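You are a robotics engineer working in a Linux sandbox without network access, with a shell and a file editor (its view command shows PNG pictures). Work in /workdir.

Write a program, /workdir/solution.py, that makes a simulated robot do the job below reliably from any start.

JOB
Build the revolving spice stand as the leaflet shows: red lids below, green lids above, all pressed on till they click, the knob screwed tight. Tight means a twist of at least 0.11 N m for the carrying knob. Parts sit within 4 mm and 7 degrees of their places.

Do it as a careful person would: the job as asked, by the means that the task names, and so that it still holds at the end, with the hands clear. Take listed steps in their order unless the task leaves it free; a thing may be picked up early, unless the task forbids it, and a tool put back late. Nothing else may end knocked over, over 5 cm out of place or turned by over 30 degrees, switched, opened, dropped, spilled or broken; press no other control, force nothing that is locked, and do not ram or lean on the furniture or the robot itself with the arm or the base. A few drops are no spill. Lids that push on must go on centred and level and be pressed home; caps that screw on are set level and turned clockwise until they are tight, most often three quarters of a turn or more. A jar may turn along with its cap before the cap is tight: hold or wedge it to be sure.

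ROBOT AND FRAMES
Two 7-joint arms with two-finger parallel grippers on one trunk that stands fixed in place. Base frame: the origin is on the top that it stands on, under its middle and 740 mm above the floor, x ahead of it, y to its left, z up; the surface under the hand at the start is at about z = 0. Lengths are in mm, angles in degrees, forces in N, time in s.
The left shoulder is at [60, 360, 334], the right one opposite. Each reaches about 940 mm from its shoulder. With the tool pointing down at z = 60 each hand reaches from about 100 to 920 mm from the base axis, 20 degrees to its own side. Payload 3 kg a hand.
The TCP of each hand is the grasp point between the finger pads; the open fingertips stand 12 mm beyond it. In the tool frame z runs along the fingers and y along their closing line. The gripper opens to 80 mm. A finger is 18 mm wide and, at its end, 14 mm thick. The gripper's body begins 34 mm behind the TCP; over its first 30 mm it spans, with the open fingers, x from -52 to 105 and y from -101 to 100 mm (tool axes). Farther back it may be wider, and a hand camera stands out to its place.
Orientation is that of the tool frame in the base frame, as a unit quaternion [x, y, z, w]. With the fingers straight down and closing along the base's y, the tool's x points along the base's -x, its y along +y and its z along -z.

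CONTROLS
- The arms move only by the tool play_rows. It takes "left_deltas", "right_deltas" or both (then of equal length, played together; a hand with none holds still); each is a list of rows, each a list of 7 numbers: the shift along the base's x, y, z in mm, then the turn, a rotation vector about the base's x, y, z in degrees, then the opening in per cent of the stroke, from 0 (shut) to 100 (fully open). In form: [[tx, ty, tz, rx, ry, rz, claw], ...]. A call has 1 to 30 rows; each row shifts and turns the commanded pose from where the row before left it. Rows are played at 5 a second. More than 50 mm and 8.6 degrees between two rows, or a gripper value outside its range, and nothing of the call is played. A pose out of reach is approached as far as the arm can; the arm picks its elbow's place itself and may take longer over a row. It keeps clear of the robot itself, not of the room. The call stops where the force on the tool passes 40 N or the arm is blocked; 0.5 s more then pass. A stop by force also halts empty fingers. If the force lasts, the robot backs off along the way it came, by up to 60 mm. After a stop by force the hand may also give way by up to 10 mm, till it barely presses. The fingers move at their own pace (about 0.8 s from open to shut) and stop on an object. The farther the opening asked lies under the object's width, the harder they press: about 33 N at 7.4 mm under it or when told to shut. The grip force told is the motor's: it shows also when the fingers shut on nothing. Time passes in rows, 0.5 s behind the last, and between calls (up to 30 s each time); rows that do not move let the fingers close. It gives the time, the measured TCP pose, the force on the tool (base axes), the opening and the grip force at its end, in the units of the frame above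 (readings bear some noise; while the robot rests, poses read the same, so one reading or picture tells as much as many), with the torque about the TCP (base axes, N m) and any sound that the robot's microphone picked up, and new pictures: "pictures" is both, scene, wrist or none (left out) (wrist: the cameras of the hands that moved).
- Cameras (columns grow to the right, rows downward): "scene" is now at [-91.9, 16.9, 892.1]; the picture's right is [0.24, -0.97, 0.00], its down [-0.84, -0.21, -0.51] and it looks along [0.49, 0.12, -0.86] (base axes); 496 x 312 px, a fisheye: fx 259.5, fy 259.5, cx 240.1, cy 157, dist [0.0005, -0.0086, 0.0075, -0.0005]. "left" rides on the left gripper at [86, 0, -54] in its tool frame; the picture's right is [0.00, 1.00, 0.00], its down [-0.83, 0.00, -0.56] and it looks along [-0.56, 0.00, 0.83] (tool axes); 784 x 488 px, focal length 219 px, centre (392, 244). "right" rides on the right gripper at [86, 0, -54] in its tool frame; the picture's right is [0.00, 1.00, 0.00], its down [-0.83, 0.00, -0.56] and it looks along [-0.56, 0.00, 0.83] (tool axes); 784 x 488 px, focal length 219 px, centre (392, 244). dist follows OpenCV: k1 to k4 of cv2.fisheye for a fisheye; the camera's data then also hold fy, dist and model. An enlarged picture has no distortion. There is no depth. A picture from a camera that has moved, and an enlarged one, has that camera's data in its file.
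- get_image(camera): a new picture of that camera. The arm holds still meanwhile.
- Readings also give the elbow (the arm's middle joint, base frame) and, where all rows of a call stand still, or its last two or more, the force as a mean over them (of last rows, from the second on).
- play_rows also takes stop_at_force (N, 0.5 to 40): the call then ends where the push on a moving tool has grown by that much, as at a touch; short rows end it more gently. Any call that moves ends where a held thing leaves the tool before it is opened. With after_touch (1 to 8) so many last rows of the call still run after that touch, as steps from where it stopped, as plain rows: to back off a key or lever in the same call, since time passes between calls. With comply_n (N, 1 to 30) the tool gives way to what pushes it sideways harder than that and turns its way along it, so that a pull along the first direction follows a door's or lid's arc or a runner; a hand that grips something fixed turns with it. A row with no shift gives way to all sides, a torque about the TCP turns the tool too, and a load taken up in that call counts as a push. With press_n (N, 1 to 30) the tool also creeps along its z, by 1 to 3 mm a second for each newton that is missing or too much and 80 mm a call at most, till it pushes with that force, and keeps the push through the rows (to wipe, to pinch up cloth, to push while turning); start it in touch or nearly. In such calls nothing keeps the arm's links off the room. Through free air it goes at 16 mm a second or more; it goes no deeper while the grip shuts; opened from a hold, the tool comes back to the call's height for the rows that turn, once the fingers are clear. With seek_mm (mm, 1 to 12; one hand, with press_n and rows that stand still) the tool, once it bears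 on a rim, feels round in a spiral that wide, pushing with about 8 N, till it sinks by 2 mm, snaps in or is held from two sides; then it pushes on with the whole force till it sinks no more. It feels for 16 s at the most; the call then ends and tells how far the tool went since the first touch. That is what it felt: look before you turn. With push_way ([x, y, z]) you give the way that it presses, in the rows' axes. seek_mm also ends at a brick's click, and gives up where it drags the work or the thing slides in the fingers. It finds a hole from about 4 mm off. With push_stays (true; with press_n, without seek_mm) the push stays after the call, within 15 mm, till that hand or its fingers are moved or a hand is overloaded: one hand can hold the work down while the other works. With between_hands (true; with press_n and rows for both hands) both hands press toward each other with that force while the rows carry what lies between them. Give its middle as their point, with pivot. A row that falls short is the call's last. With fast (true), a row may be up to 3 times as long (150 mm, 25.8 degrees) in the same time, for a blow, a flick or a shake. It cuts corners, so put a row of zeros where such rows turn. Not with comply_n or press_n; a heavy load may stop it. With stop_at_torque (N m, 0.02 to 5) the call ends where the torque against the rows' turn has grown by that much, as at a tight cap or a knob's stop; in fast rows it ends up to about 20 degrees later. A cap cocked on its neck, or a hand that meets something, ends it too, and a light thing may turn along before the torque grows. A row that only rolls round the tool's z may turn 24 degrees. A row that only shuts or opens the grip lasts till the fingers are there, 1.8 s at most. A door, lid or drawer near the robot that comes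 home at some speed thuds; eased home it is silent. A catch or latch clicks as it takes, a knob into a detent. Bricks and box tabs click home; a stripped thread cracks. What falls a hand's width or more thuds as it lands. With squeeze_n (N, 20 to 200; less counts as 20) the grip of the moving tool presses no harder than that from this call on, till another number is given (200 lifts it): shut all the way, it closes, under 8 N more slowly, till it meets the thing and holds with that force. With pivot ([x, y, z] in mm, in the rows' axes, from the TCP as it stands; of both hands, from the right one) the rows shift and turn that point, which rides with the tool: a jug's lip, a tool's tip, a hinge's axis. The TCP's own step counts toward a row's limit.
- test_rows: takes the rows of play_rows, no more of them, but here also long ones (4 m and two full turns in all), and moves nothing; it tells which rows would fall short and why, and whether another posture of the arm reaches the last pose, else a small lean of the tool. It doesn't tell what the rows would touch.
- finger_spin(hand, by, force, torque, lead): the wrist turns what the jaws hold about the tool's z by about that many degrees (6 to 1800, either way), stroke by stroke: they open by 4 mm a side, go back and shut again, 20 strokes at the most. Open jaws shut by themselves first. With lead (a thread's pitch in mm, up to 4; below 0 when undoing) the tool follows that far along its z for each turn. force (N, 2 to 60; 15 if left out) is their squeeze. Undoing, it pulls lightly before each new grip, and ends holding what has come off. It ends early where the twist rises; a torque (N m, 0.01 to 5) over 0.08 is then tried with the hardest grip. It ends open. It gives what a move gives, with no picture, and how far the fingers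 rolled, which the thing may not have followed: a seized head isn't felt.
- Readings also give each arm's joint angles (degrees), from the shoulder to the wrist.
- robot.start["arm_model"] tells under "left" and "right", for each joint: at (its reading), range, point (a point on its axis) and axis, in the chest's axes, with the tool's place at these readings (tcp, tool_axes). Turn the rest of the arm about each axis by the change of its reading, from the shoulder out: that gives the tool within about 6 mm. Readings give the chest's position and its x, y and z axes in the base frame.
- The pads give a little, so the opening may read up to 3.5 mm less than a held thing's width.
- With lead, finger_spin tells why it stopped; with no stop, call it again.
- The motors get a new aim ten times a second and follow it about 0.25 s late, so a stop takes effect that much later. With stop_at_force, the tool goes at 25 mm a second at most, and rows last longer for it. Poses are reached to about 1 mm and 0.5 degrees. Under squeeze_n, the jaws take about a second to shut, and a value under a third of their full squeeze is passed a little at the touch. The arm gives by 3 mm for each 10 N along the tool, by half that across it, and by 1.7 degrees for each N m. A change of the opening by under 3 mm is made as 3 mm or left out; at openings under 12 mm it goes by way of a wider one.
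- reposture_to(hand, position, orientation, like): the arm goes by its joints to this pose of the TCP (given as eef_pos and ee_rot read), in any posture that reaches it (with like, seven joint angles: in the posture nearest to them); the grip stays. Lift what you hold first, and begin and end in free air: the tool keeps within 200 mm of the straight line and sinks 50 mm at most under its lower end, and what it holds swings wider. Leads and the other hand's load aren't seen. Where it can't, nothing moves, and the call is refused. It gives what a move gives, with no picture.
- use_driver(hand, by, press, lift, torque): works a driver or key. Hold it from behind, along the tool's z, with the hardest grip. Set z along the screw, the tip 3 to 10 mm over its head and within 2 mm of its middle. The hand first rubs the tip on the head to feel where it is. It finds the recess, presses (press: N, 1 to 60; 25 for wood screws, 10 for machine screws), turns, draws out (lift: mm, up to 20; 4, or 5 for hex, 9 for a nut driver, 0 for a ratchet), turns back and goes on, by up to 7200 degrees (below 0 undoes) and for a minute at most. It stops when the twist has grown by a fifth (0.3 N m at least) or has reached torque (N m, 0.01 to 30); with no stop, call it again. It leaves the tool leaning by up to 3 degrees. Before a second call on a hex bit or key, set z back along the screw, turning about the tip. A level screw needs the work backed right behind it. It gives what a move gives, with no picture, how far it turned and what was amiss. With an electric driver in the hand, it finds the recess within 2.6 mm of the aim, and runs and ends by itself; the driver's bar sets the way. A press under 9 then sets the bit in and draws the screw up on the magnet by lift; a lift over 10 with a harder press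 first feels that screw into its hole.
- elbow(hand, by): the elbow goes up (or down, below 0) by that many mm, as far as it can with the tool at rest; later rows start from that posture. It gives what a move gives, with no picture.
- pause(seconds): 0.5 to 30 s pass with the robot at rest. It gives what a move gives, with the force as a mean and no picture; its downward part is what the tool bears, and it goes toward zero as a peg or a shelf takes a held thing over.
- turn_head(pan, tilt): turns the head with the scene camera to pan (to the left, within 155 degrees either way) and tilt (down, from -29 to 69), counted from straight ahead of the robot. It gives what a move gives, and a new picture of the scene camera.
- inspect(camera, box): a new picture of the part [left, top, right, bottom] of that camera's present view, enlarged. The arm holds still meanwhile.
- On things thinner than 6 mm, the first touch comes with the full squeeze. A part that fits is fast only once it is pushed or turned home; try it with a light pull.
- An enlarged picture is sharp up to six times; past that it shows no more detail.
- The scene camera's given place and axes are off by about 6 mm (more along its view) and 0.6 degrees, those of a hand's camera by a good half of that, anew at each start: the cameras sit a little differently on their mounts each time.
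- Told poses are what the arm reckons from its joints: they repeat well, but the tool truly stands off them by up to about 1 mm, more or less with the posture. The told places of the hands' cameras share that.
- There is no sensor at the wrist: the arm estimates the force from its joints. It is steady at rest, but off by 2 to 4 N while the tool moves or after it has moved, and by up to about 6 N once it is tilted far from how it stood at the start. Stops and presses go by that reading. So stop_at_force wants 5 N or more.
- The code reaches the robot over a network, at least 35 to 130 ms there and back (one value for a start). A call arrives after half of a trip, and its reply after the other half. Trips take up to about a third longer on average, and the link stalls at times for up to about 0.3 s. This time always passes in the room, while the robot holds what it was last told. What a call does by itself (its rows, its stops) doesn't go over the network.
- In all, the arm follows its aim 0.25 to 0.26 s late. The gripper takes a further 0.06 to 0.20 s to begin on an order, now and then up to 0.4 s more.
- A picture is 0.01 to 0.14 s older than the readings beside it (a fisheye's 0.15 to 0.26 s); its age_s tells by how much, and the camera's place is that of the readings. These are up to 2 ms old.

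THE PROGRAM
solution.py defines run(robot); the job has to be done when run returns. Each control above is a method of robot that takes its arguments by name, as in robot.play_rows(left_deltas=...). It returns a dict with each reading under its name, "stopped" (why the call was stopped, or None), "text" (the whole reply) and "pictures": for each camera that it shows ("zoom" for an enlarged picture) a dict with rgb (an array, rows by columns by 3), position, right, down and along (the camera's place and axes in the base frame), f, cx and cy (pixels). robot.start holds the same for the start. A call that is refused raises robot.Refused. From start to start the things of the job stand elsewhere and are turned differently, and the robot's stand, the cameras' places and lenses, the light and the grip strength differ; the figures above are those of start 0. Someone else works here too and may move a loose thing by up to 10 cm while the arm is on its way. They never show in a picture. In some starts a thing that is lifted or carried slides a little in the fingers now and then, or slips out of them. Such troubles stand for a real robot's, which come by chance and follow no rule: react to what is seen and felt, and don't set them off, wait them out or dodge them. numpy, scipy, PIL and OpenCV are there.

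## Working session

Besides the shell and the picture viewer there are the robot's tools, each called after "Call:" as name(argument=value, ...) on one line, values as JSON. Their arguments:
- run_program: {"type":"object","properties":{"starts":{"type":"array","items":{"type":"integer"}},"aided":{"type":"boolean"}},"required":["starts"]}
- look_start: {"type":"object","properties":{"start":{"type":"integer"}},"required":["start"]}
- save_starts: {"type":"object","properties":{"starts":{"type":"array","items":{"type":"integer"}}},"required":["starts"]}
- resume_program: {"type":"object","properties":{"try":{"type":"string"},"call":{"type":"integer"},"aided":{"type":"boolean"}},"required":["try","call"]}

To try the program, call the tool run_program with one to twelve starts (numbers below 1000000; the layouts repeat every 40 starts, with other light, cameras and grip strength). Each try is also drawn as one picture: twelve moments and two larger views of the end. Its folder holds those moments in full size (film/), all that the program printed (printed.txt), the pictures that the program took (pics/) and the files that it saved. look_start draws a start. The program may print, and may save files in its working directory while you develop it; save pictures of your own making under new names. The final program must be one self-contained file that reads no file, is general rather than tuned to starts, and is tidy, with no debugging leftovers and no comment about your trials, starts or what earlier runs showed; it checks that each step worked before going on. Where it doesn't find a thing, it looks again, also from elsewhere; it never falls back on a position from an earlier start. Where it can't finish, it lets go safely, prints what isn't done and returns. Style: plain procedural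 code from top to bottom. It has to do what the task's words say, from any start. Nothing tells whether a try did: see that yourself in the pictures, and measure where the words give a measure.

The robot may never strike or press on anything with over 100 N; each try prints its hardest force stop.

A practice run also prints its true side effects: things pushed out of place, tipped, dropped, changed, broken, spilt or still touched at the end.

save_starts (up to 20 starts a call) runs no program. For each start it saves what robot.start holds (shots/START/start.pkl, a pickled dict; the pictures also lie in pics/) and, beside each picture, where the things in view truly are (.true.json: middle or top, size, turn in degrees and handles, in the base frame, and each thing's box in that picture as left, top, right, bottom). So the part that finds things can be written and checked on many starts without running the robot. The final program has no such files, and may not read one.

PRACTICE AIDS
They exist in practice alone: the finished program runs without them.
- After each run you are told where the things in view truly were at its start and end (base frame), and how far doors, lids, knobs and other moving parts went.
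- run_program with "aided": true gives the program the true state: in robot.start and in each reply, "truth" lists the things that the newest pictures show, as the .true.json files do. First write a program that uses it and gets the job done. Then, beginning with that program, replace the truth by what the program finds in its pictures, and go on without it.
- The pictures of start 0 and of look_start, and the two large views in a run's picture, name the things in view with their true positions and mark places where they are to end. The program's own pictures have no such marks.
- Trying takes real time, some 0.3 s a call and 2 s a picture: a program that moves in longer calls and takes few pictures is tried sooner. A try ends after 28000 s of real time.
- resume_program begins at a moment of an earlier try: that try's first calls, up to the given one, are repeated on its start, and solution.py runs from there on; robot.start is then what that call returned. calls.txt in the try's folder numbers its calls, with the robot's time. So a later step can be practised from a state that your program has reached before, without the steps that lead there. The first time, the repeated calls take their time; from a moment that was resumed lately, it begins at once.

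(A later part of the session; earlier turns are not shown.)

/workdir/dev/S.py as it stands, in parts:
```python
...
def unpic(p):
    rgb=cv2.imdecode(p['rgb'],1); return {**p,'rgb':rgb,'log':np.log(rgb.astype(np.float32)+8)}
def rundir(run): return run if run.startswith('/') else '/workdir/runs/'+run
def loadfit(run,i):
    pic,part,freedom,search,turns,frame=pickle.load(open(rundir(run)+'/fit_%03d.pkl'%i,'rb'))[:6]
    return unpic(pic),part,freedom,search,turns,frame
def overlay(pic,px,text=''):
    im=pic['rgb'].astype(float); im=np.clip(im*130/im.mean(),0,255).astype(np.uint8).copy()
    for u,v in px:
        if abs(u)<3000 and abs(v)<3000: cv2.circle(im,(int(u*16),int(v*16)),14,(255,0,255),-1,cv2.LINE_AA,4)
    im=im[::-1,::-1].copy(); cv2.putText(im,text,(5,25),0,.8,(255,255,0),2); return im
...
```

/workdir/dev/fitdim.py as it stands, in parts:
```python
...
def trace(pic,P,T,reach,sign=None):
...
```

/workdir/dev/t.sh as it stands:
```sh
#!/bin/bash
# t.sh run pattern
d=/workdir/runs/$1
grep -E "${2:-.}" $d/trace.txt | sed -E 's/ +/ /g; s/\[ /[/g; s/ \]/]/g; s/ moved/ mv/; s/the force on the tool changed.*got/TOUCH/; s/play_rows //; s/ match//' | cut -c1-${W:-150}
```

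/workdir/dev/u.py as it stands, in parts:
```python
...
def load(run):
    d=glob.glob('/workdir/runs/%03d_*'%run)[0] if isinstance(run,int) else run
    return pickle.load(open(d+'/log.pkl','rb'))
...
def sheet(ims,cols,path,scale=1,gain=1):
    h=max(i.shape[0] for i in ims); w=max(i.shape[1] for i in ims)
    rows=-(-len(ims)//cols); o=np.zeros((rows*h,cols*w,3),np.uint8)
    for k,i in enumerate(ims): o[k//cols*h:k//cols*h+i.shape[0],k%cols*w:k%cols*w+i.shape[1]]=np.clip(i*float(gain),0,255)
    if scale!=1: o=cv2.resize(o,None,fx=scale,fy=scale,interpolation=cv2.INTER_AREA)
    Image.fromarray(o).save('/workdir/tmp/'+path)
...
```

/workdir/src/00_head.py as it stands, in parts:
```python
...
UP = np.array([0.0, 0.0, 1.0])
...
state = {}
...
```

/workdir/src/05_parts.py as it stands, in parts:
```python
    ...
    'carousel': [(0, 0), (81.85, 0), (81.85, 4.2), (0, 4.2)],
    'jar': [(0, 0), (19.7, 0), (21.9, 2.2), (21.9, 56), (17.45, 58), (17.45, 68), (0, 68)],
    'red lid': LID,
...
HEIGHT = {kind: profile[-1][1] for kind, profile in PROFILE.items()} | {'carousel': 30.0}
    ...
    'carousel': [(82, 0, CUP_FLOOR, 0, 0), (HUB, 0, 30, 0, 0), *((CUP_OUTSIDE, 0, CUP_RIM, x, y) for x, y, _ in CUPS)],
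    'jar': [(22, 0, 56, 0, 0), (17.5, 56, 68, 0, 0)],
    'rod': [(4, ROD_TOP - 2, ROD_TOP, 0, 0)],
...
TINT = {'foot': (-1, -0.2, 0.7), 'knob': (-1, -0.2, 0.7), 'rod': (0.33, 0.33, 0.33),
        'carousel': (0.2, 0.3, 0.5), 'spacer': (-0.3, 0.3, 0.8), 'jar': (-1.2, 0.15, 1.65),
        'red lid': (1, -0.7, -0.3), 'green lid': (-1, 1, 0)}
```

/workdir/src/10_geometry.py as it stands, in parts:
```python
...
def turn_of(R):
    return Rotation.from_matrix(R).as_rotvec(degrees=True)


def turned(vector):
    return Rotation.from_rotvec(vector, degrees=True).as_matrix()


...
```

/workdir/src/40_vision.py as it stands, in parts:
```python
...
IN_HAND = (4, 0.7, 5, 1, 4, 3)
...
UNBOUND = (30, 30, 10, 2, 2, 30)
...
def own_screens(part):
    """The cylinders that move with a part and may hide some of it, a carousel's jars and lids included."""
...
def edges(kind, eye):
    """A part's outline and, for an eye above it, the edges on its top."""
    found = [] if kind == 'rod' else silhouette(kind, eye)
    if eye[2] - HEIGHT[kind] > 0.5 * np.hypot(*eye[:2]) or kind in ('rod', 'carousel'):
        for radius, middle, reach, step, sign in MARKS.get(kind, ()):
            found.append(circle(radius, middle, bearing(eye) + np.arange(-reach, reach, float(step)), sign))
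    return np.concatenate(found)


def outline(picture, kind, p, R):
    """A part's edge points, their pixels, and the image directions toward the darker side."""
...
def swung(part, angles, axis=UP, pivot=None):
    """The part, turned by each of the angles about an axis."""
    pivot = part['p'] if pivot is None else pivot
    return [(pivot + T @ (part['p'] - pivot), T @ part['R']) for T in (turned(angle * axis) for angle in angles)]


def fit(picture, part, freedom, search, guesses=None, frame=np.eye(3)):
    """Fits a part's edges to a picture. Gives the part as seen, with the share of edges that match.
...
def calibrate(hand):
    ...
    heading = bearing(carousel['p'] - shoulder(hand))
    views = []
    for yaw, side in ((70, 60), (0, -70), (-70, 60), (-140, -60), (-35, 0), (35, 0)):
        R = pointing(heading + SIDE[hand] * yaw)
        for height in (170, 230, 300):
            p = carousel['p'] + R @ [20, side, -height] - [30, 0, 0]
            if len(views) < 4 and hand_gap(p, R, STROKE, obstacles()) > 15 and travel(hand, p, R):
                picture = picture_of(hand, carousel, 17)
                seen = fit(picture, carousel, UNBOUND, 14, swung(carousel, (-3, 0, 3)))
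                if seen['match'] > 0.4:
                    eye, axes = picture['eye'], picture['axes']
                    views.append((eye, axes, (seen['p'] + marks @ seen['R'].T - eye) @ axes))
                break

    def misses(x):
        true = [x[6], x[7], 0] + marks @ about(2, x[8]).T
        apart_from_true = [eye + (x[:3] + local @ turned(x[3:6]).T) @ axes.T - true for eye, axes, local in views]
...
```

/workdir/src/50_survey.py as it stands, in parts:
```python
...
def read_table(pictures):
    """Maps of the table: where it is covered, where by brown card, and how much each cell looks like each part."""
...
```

```bash
cd /workdir && cat > dev/f8.py <<'E'
import sys,re; sys.path.insert(0,'/workdir/dev')
from S import *
state['built']=[]; ims=[]
for a in sys.argv[1:]:
    run,i=a.split(':'); pic,part,fr,se,tu,frame=loadfit(run,int(i))
    if part['kind']!='carousel' or len(pic['own'])<=5: pic['own']=own_screens(part)
    b=fit(pic,part,fr,se,tu,frame)
    ims.append(cv2.resize(overlay(pic,outline(pic,part['kind'],b['p'],b['R'])[1],'%s %.2f'%(a[4:],b['match'])),(784,488)))
    print(a,'%.2f'%b['match'],(b['p']-part['p'])@frame,turn_of(b['R']@part['R'].T)@frame,'search',se)
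n=len(ims); c=1 if n==1 else 2 if n<=4 else 3 if n<=9 else 4
sheet(ims,c,'a.png',min(1,1500/(784*c)))
E
python3 dev/f8.py 030_start2:55 030_start2:56 030_start2:106 030_start4:122 030_start13:45 030_start13:11; W=150 dev/t.sh 030_start13 'fit ([3-9]|1[0-3]) |FAILED'
```

```text
030_start2:55 0.42 [-0.36  0.13  0.31] [ 0.01 -0.78 -0.01] search 3
030_start2:56 0.48 [-7.92  1.31 -6.58] [-0.07 -1.82  0.15] search 10
030_start2:106 0.23 [ 4.69 -0.32 -2.64] [ 0.13  6.14 -0.13] search 3
030_start4:122 0.40 [ 8.89 -0.23 -8.52] [ 0.12 13.81 -0.18] search 10
030_start13:45 0.54 [-0.12  0.11 -2.25] [-0.4  -1.42 -0.07] search 3
030_start13:11 0.25 [-2.48  8.12 -3.52] [0.39 0.51 0.22] search 14
[52 t=53] fit 3 carousel 0.86 p [455.5 -17.4 2.49] mv [-3.91 1.78 0.18] turn [0.05 0.17 -0.07]
[55 t=56] fit 4 carousel 0.81 p [462.52 -16.41 2.04] mv [3.12 2.77 -0.27] turn [0.33 0.01 -0.11]
[59 t=60] fit 5 carousel 0.82 p [462.62 -11.06 2.43] mv [3.22 8.12 0.12] turn [0.59 0.32 -0.08]
[63 t=63] fit 6 carousel 0.90 p [456.7 -8.05 2.5] mv [-2.7 11.13 0.2] turn [0.41 0.6 -0.06]
[70 t=76] fit 7 carousel 0.20 p [450.19 -14.31 0.76] mv [-9.21 4.87 -1.54] turn [0.2 0.29 2.96]
[74 t=80] fit 8 carousel 0.21 p [456.24 -13. 0.89] mv [-3.16 6.18 -1.42] turn [0.74 -0.02 -2.58]
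[77 t=83] fit 9 carousel 0.21 p [459.58 -10.9 0.78] mv [0.18 8.28 -1.53] turn [0.14 0.07 0.19]
[81 t=87] fit 10 carousel 0.21 p [458.96 -9.95 0.37] mv [-0.45 9.23 -1.94] turn [-1.83 -0.11 3.37]
[84 t=91] fit 11 carousel 0.90 p [456.99 -13.45 -4.15] mv [-2.41 5.73 -6.46] turn [0.5 0.58 0.37]
[87 t=94] fit 12 carousel 0.19 p [451.01 -10.52 -0.04] mv [-8.4 8.66 -2.35] turn [-1.05 0.24 2.56]
[87 t=94] FAILED the left camera did not see a carousel well enough
[128 t=134] fit 13 carousel 0.94 p [457.56 -12.87 0.21] mv [1.56 -0.87 0.21] turn [0. -0. -41.34]
```

View /workdir/tmp/a.png

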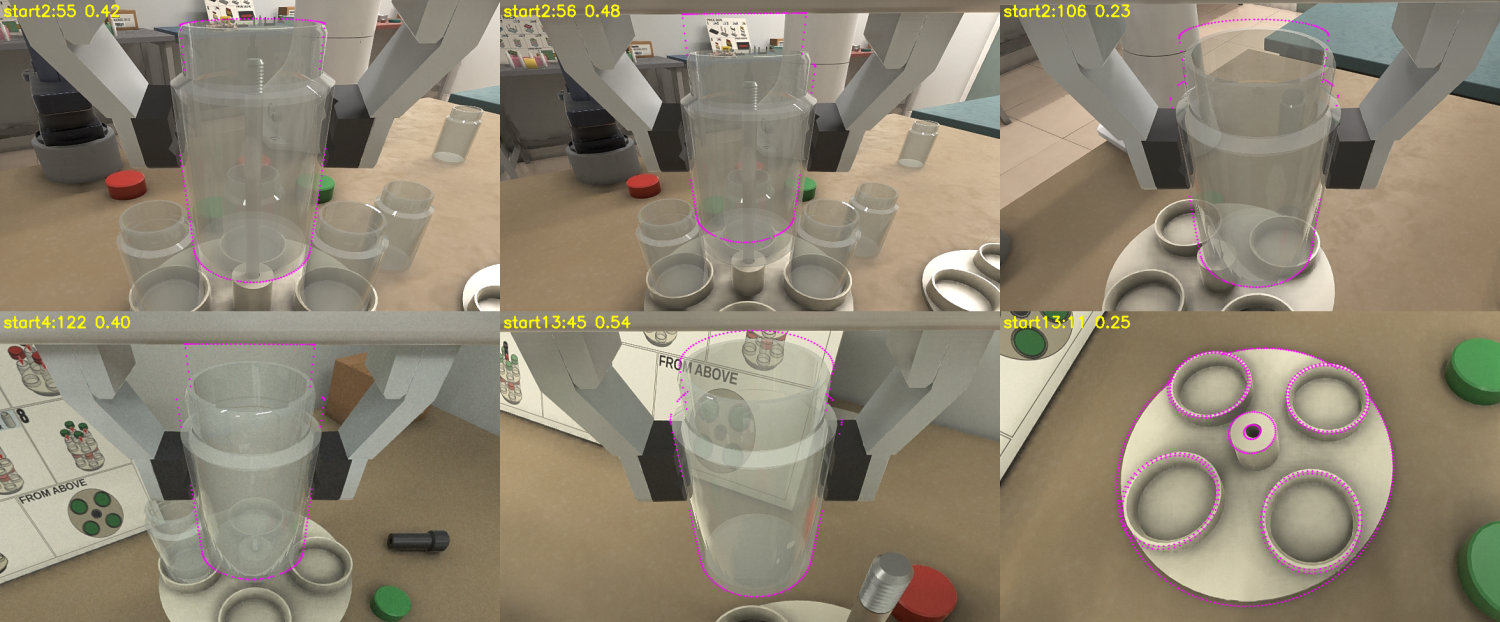

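```bash
cd /workdir && python3 - <<'E'
p='src/40_vision.py'; s=open(p).read()
s=s.replace('''    """A part's outline and, for an eye above it, the edges on its top."""''','''    """A part's outline and, for an eye above it or close to it, the edges on its top."""''')
s=s.replace("    if eye[2] - HEIGHT[kind] > 0.5 * np.hypot(*eye[:2]) or kind in ('rod', 'carousel'):","    if kind != 'jar' or eye[2] - HEIGHT[kind] > 0.5 * np.hypot(*eye[:2]) or np.linalg.norm(eye - 50 * UP) < 125:")
s=s.replace('''                seen = fit(picture, carousel, UNBOUND, 14, swung(carousel, (-3, 0, 3)))''','''                guesses = [(p + z * UP, R) for p, R in swung(carousel, (-3, 0, 3)) for z in range(-12, 13, 3)]
                seen = fit(picture, carousel, UNBOUND, 14, guesses)''')
open(p,'w').write(s)
E
cat > dev/f9.py <<'E'
import sys,re; sys.path.insert(0,'/workdir/dev')
from S import *
state['built']=[]; rows=[]
for run in sys.argv[1:]:
    for l in open(rundir(run)+'/trace.txt'):
        m=re.search(r' fit (\d+) (.*) match (\S+) p \[(.*?)\] moved \[(.*?)\] turn \[(.*?)\]',l)
        if not m or m[2]!='jar': continue
        i=int(m[1]); pic,part,fr,se,tu,frame=loadfit(run,i)
        if fr!=IN_HAND: continue
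        pic['own']=own_screens(part)
        b=fit(pic,part,fr,se,tu,frame); mv=np.array(m[5].split(),float); tn=np.array(m[6].split(),float)
        nm=(b['p']-part['p'])@frame; nt=turn_of(b['R']@part['R'].T)@frame
        if max(abs(mv).max(),abs(nm).max(),abs(tn[1]),abs(nt[1]))>1.5 or b['match']<.55: print(run[4:],i,se,'old',m[3],mv,'%.1f'%tn[1],'new %.2f'%b['match'],nm,'%.1f'%nt[1])
        rows.append((float(m[3]),b['match']))
print(len(rows),np.percentile(rows,[0,10,50],axis=0).T)
E
python3 dev/f9.py 030_start0 030_start1 030_start2 030_start3 030_start4 030_start13
```

```text
start0 44 3 old 0.88 [ 1.73 -1.38 -0.1 ] 0.0 new 0.87 [ 1.74 -1.39 -0.11] 0.0
start1 55 3 old 0.57 [0.37 1.16 0.13] -0.0 new 0.27 [-0.77  0.4   2.48] 0.3
start1 56 10 old 0.51 [0.31 1.06 0.14] -0.1 new 0.18 [-4.89  0.09 -6.53] 0.8
start1 117 3 old 0.30 [ 1.35  0.17 -4.56] -2.6 new 0.32 [ 1.79 -0.03 -3.97] -2.0
start1 118 10 old 0.39 [ 3.22 -0.19 10.52] 10.6 new 0.66 [-0.   -0.37  0.2 ] 0.0
start2 55 3 old 0.56 [-0.31  0.2   0.27] 0.1 new 0.55 [-0.33  0.19  0.26] 0.1
start2 56 10 old 0.38 [ 1.53 -0.03  0.3 ] 2.0 new 0.48 [-0.22  0.11  0.24] 0.1
start2 118 3 old 0.78 [1.81 0.08 0.7 ] -0.0 new 0.72 [1.8  0.08 0.71] -0.0
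start3 92 3 old 0.92 [-1.5   1.01  0.01] -0.2 new 0.90 [-1.51  1.03  0.01] -0.2
start3 104 3 old 0.51 [-0.67 -0.38  0.76] 0.5 new 0.40 [-0.48 -0.09  0.57] 0.2
start3 105 10 old 0.36 [ 0.77 -0.23  0.74] 1.9 new 0.45 [-0.73 -0.24  0.63] 0.3
start13 136 10 old 0.56 [ 0.27 -0.17  0.65] 0.1 new 0.53 [ 0.24 -0.2   0.65] 0.1
49 [[0.3  0.51 0.74]
 [0.18 0.48 0.73]]
```

```bash
cd /workdir && cat > dev/slides.py <<'E'
import sys,re,pickle,glob; import numpy as np
for d in sorted(sum([glob.glob('/workdir/runs/'+a) for a in sys.argv[1:]],[])):
    for l in open(d+'/trace.txt'):
        m=re.search(r'^\[(\d+).* fit (\d+) (.*) match (\S+) p \[(.*?)\] moved \[(.*?)\] turn \[(.*?)\]',l)
        if not m: continue
        mv=np.array(m[6].split(),float); tn=np.array(m[7].split(),float)
        if max(abs(mv).max(),abs(tn[:2]).max())>1.9:
            fr=pickle.load(open(d+'/fit_%03d.pkl'%int(m[2]),'rb'))[2]
            if fr[0]==4: print(d[-12:],'call',m[1],'fit',m[2],m[3],m[4],mv,tn)
E
python3 dev/slides.py '030_*'; python3 dev/f8.py 030_start1:55 030_start1:117 030_start3:104 030_start3:92
```

```text
s/030_start0 call 692 fit 149 red lid 0.94 [-0.15 -1.07 -0.35] [ 0.25  2.17 -0.11]
s/030_start0 call 801 fit 173 red lid 0.91 [ 0.34 -0.08  0.89] [-0.24  2.23  0.13]
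s/030_start0 call 807 fit 176 red lid 0.90 [ 0.76 -0.37  0.13] [ 0.26  2.35 -0.22]
s/030_start0 call 814 fit 177 red lid 0.95 [-0.14  0.65 -0.22] [ 0.29  2.12 -0.34]
s/030_start0 call 921 fit 200 red lid 0.89 [ 0.63 -0.23 -0.13] [ 0.32  2.24 -0.2 ]
s/030_start0 call 928 fit 201 red lid 0.99 [-0.35  0.64  0.95] [-0.09  2.49  0.09]
s/030_start1 call 448 fit 117 jar 0.30 [ 1.35  0.17 -4.56] [-0.02 -2.63 -0.26]
s/030_start1 call 449 fit 118 jar 0.39 [ 3.22 -0.19 10.52] [ 1.000e-02  1.055e+01 -5.900e-01]
/030_start13 call 391 fit 89 red lid 0.87 [-2.13 -0.37  0.83] [-0.07 -0.19 -0.63]
s/030_start2 call 231 fit 56 jar 0.38 [ 1.53 -0.03  0.3 ] [-0.05  1.98  0.12]
s/030_start2 call 613 fit 165 knob 0.79 [ 0.57 -1.15  2.06] [ 0.12  0.52 -1.05]
s/030_start3 call 444 fit 105 jar 0.36 [ 0.77 -0.23  0.74] [-0.32  1.94  0.84]
s/030_start3 call 474 fit 115 red lid 0.81 [3.65 0.02 3.04] [-0.21 -0.78 -0.03]
s/030_start3 call 522 fit 129 red lid 0.88 [ 0.03 -0.03  2.29] [ 0.23 -0.51  0.02]
030_start1:55 0.27 [-0.77  0.4   2.48] [ 0.2   0.29 -0.49] search 3
030_start1:117 0.32 [ 1.79 -0.03 -3.97] [-0.   -1.96 -0.04] search 3
030_start3:104 0.40 [-0.48 -0.09  0.57] [-0.33  0.23  0.8 ] search 3
030_start3:92 0.90 [-1.51  1.03  0.01] [ 0.1  -0.23  0.01] search 3
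```

View /workdir/tmp/a.png

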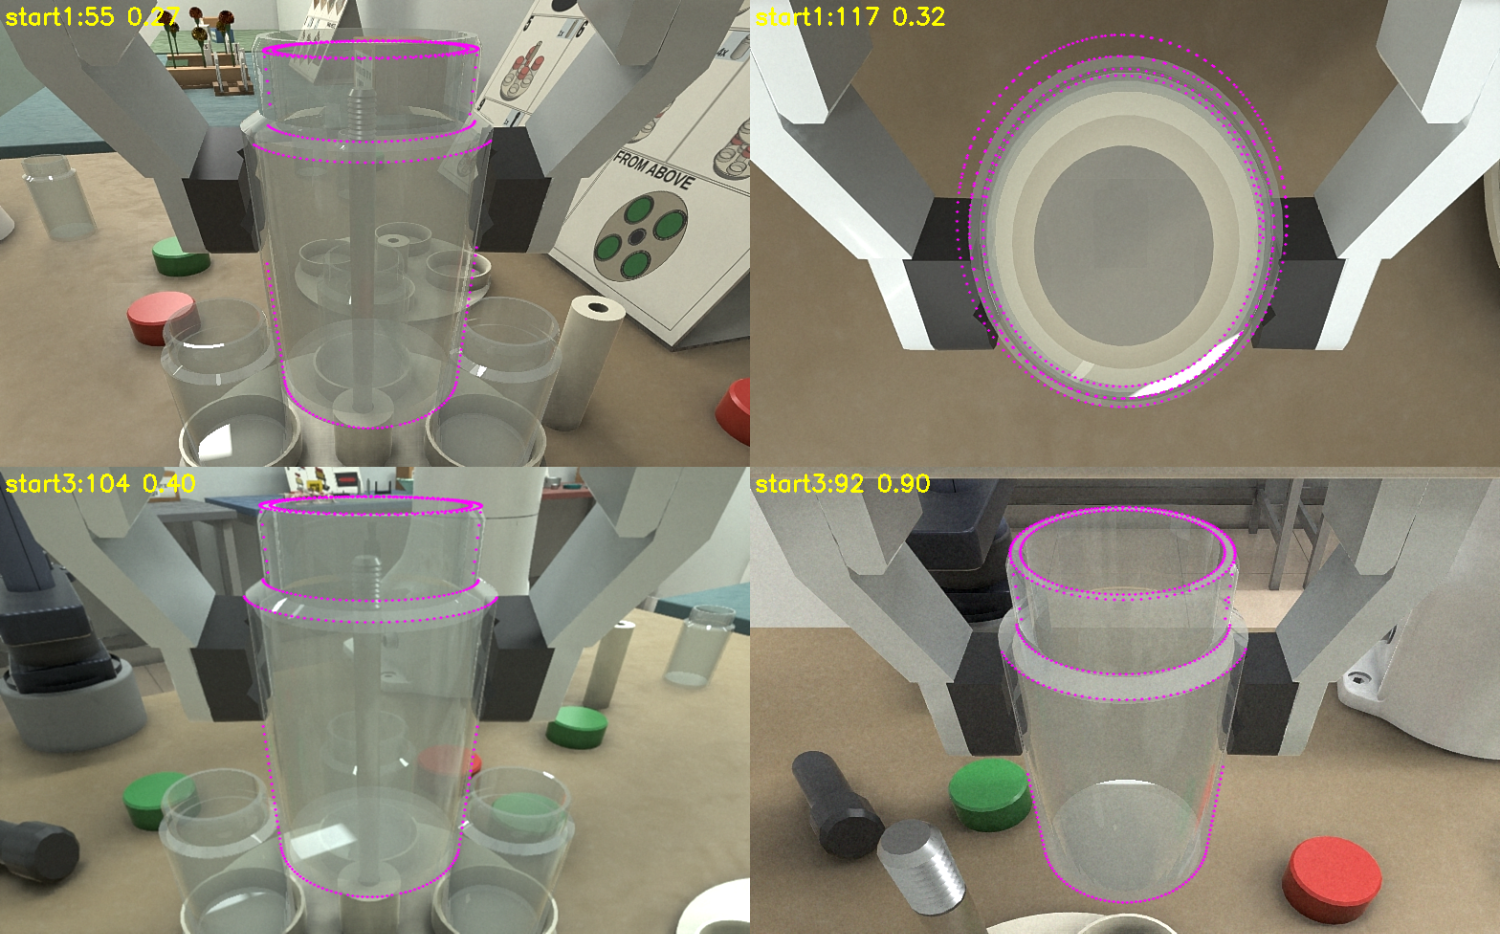

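```bash
cd /workdir && sed -i "s/(21.9, 56), (17.45, 58), (17.45, 68), (0, 68)\]/(21.9, 56), (18.4, 58), (18.4, 67), (17.45, 68), (0, 68)]/; s/(17.5, 56, 68, 0, 0)/(18.4, 56, 68, 0, 0)/" src/05_parts.py && cat > dev/f10.py <<'E'
import sys,re; sys.path.insert(0,'/workdir/dev')
import S
from S import *
state['built']=[]; data=[]
for run in '030_start0 030_start1 030_start2 030_start3 030_start4 030_start13'.split():
    for l in open(rundir(run)+'/trace.txt'):
        m=re.search(r' fit (\d+) (.*) match (\S+) p \[(.*?)\] moved \[(.*?)\] turn \[(.*?)\]',l)
        if not m or m[2]!='jar': continue
        i=int(m[1]); pic,part,fr,se,tu,frame=loadfit(run,i)
        if fr!=IN_HAND or se>3: continue
        pic['own']=own_screens(part); pic['log']=pic['log'].astype(np.float32); pic.pop('rgb')
        if float(m[3])>.5: part={**part,'p':np.array(m[4].split(),float)}
        data.append((run[4:]+':%d'%i,pic,part,frame))
def test(name,fr=IN_HAND,search=6):
    rng=np.random.default_rng(0); E=[];M=[];bad=[]
    for tag,pic,part,frame in data:
        for k in range(2):
            T=turned(frame[:,1]*rng.uniform(-3,3)); piv=part['p']+46*part['R'][:,2]
            q={**part,'p':piv+T@(part['p']-piv)+frame@[rng.uniform(-4,4),0,rng.uniform(-4,4)],'R':T@part['R']}
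            b=fit(pic,q,fr,search,swung(q,(-4,-2,0,2,4),frame[:,1],piv),frame)
            d=(b['p']-part['p'])@part['R']; E.append((np.hypot(*d[:2]),abs(d[2]))); M.append(b['match'])
            if E[-1][0]>2: bad.append('%s(%.2f)'%(tag,b['match']))
    E=np.array(E); print(name,'radial',np.percentile(E[:,0],[50,90,100]),'axial',np.percentile(E[:,1],[50,90,100]),'match',np.percentile(M,[0,10,50]),bad[:8],flush=True)
test('base')
old=S.step_at
S.step_at=lambda slope,kind,px,n: abs(old(slope,kind,px,n)); test('abs')
S.step_at=old
for t in ((-0.6,0.3,1.3),(0.2,0.3,0.8),(-2,0.2,2.2)):
    TINT['jar']=t; test(str(t))
E
time python3 dev/f10.py
```

```text
base radial [0.02 0.08 2.72] axial [0.01 0.02 0.12] match [0.51 0.57 0.75] ['start1:117(0.54)', 'start1:117(0.51)']
abs radial [0.04 0.27 3.03] axial [0.01 0.07 0.97] match [0.54 0.64 0.76] ['start1:117(0.60)', 'start1:117(0.60)', 'start13:63(0.55)']
(-0.6, 0.3, 1.3) radial [0.04 0.18 1.7 ] axial [0.01 0.03 3.17] match [0.39 0.61 0.76] []
(0.2, 0.3, 0.8) radial [0.07 0.16 1.87] axial [0.01 0.04 5.29] match [0.45 0.62 0.76] []
(-2, 0.2, 2.2) radial [0.03 0.12 0.4 ] axial [0.01 0.03 0.51] match [0.38 0.54 0.74] []
real	0m30.540s
user	0m30.090s
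sys	0m0.615s
```

```bash
cd /workdir && ls runs/030_start3/survey* runs/030_start1/survey* runs/030_start0/survey* | tr '\n' ' '; cat > dev/sv2.py <<'E'
import sys; sys.path.insert(0,'/workdir/dev')
from S import *
def load(run,n):
    pics,built=pickle.load(open(rundir(run)+'/survey_%d.pkl'%n,'rb'))
    state['built']=built
    if built: state['axis']=built[0]['p']*[1,1,0]
    return [unpic(p) for p in pics]
def show(m): return (np.clip(m,0,1)*255).astype(np.uint8)[::-1,::-1]
if __name__=='__main__':
    ims=[]
    for a in sys.argv[1:]:
        run,n=a.split(':'); pics=load(run,int(n)); maps=read_table(pics)
        for m in (~maps['bare']*1.0,maps['scores']['jar'],maps['scores']['spacer']):
            ims.append(cv2.cvtColor(show(m),cv2.COLOR_GRAY2RGB))
    Image.fromarray(np.vstack([np.hstack(ims[i:i+3]) for i in range(0,len(ims),3)])).save('/workdir/tmp/a.png')
E
python3 dev/sv2.py 030_start3:5 030_start1:2 030_start0:4
```

```text
runs/030_start0/survey_1.pkl runs/030_start0/survey_2.pkl runs/030_start0/survey_3.pkl runs/030_start0/survey_4.pkl runs/030_start0/survey_5.pkl runs/030_start0/survey_6.pkl runs/030_start0/survey_7.pkl runs/030_start0/survey_8.pkl runs/030_start1/survey_1.pkl runs/030_start1/survey_2.pkl runs/030_start1/survey_3.pkl runs/030_start1/survey_4.pkl runs/030_start1/survey_5.pkl runs/030_start1/survey_6.pkl runs/030_start3/survey_1.pkl runs/030_start3/survey_2.pkl runs/030_start3/survey_3.pkl runs/030_start3/survey_4.pkl runs/030_start3/survey_5.pkl runs/030_start3/survey_6.pkl runs/030_start3/survey_7.pkl runs/030_start3/survey_8.pkl runs/030_start3/survey_9.pkl 
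```

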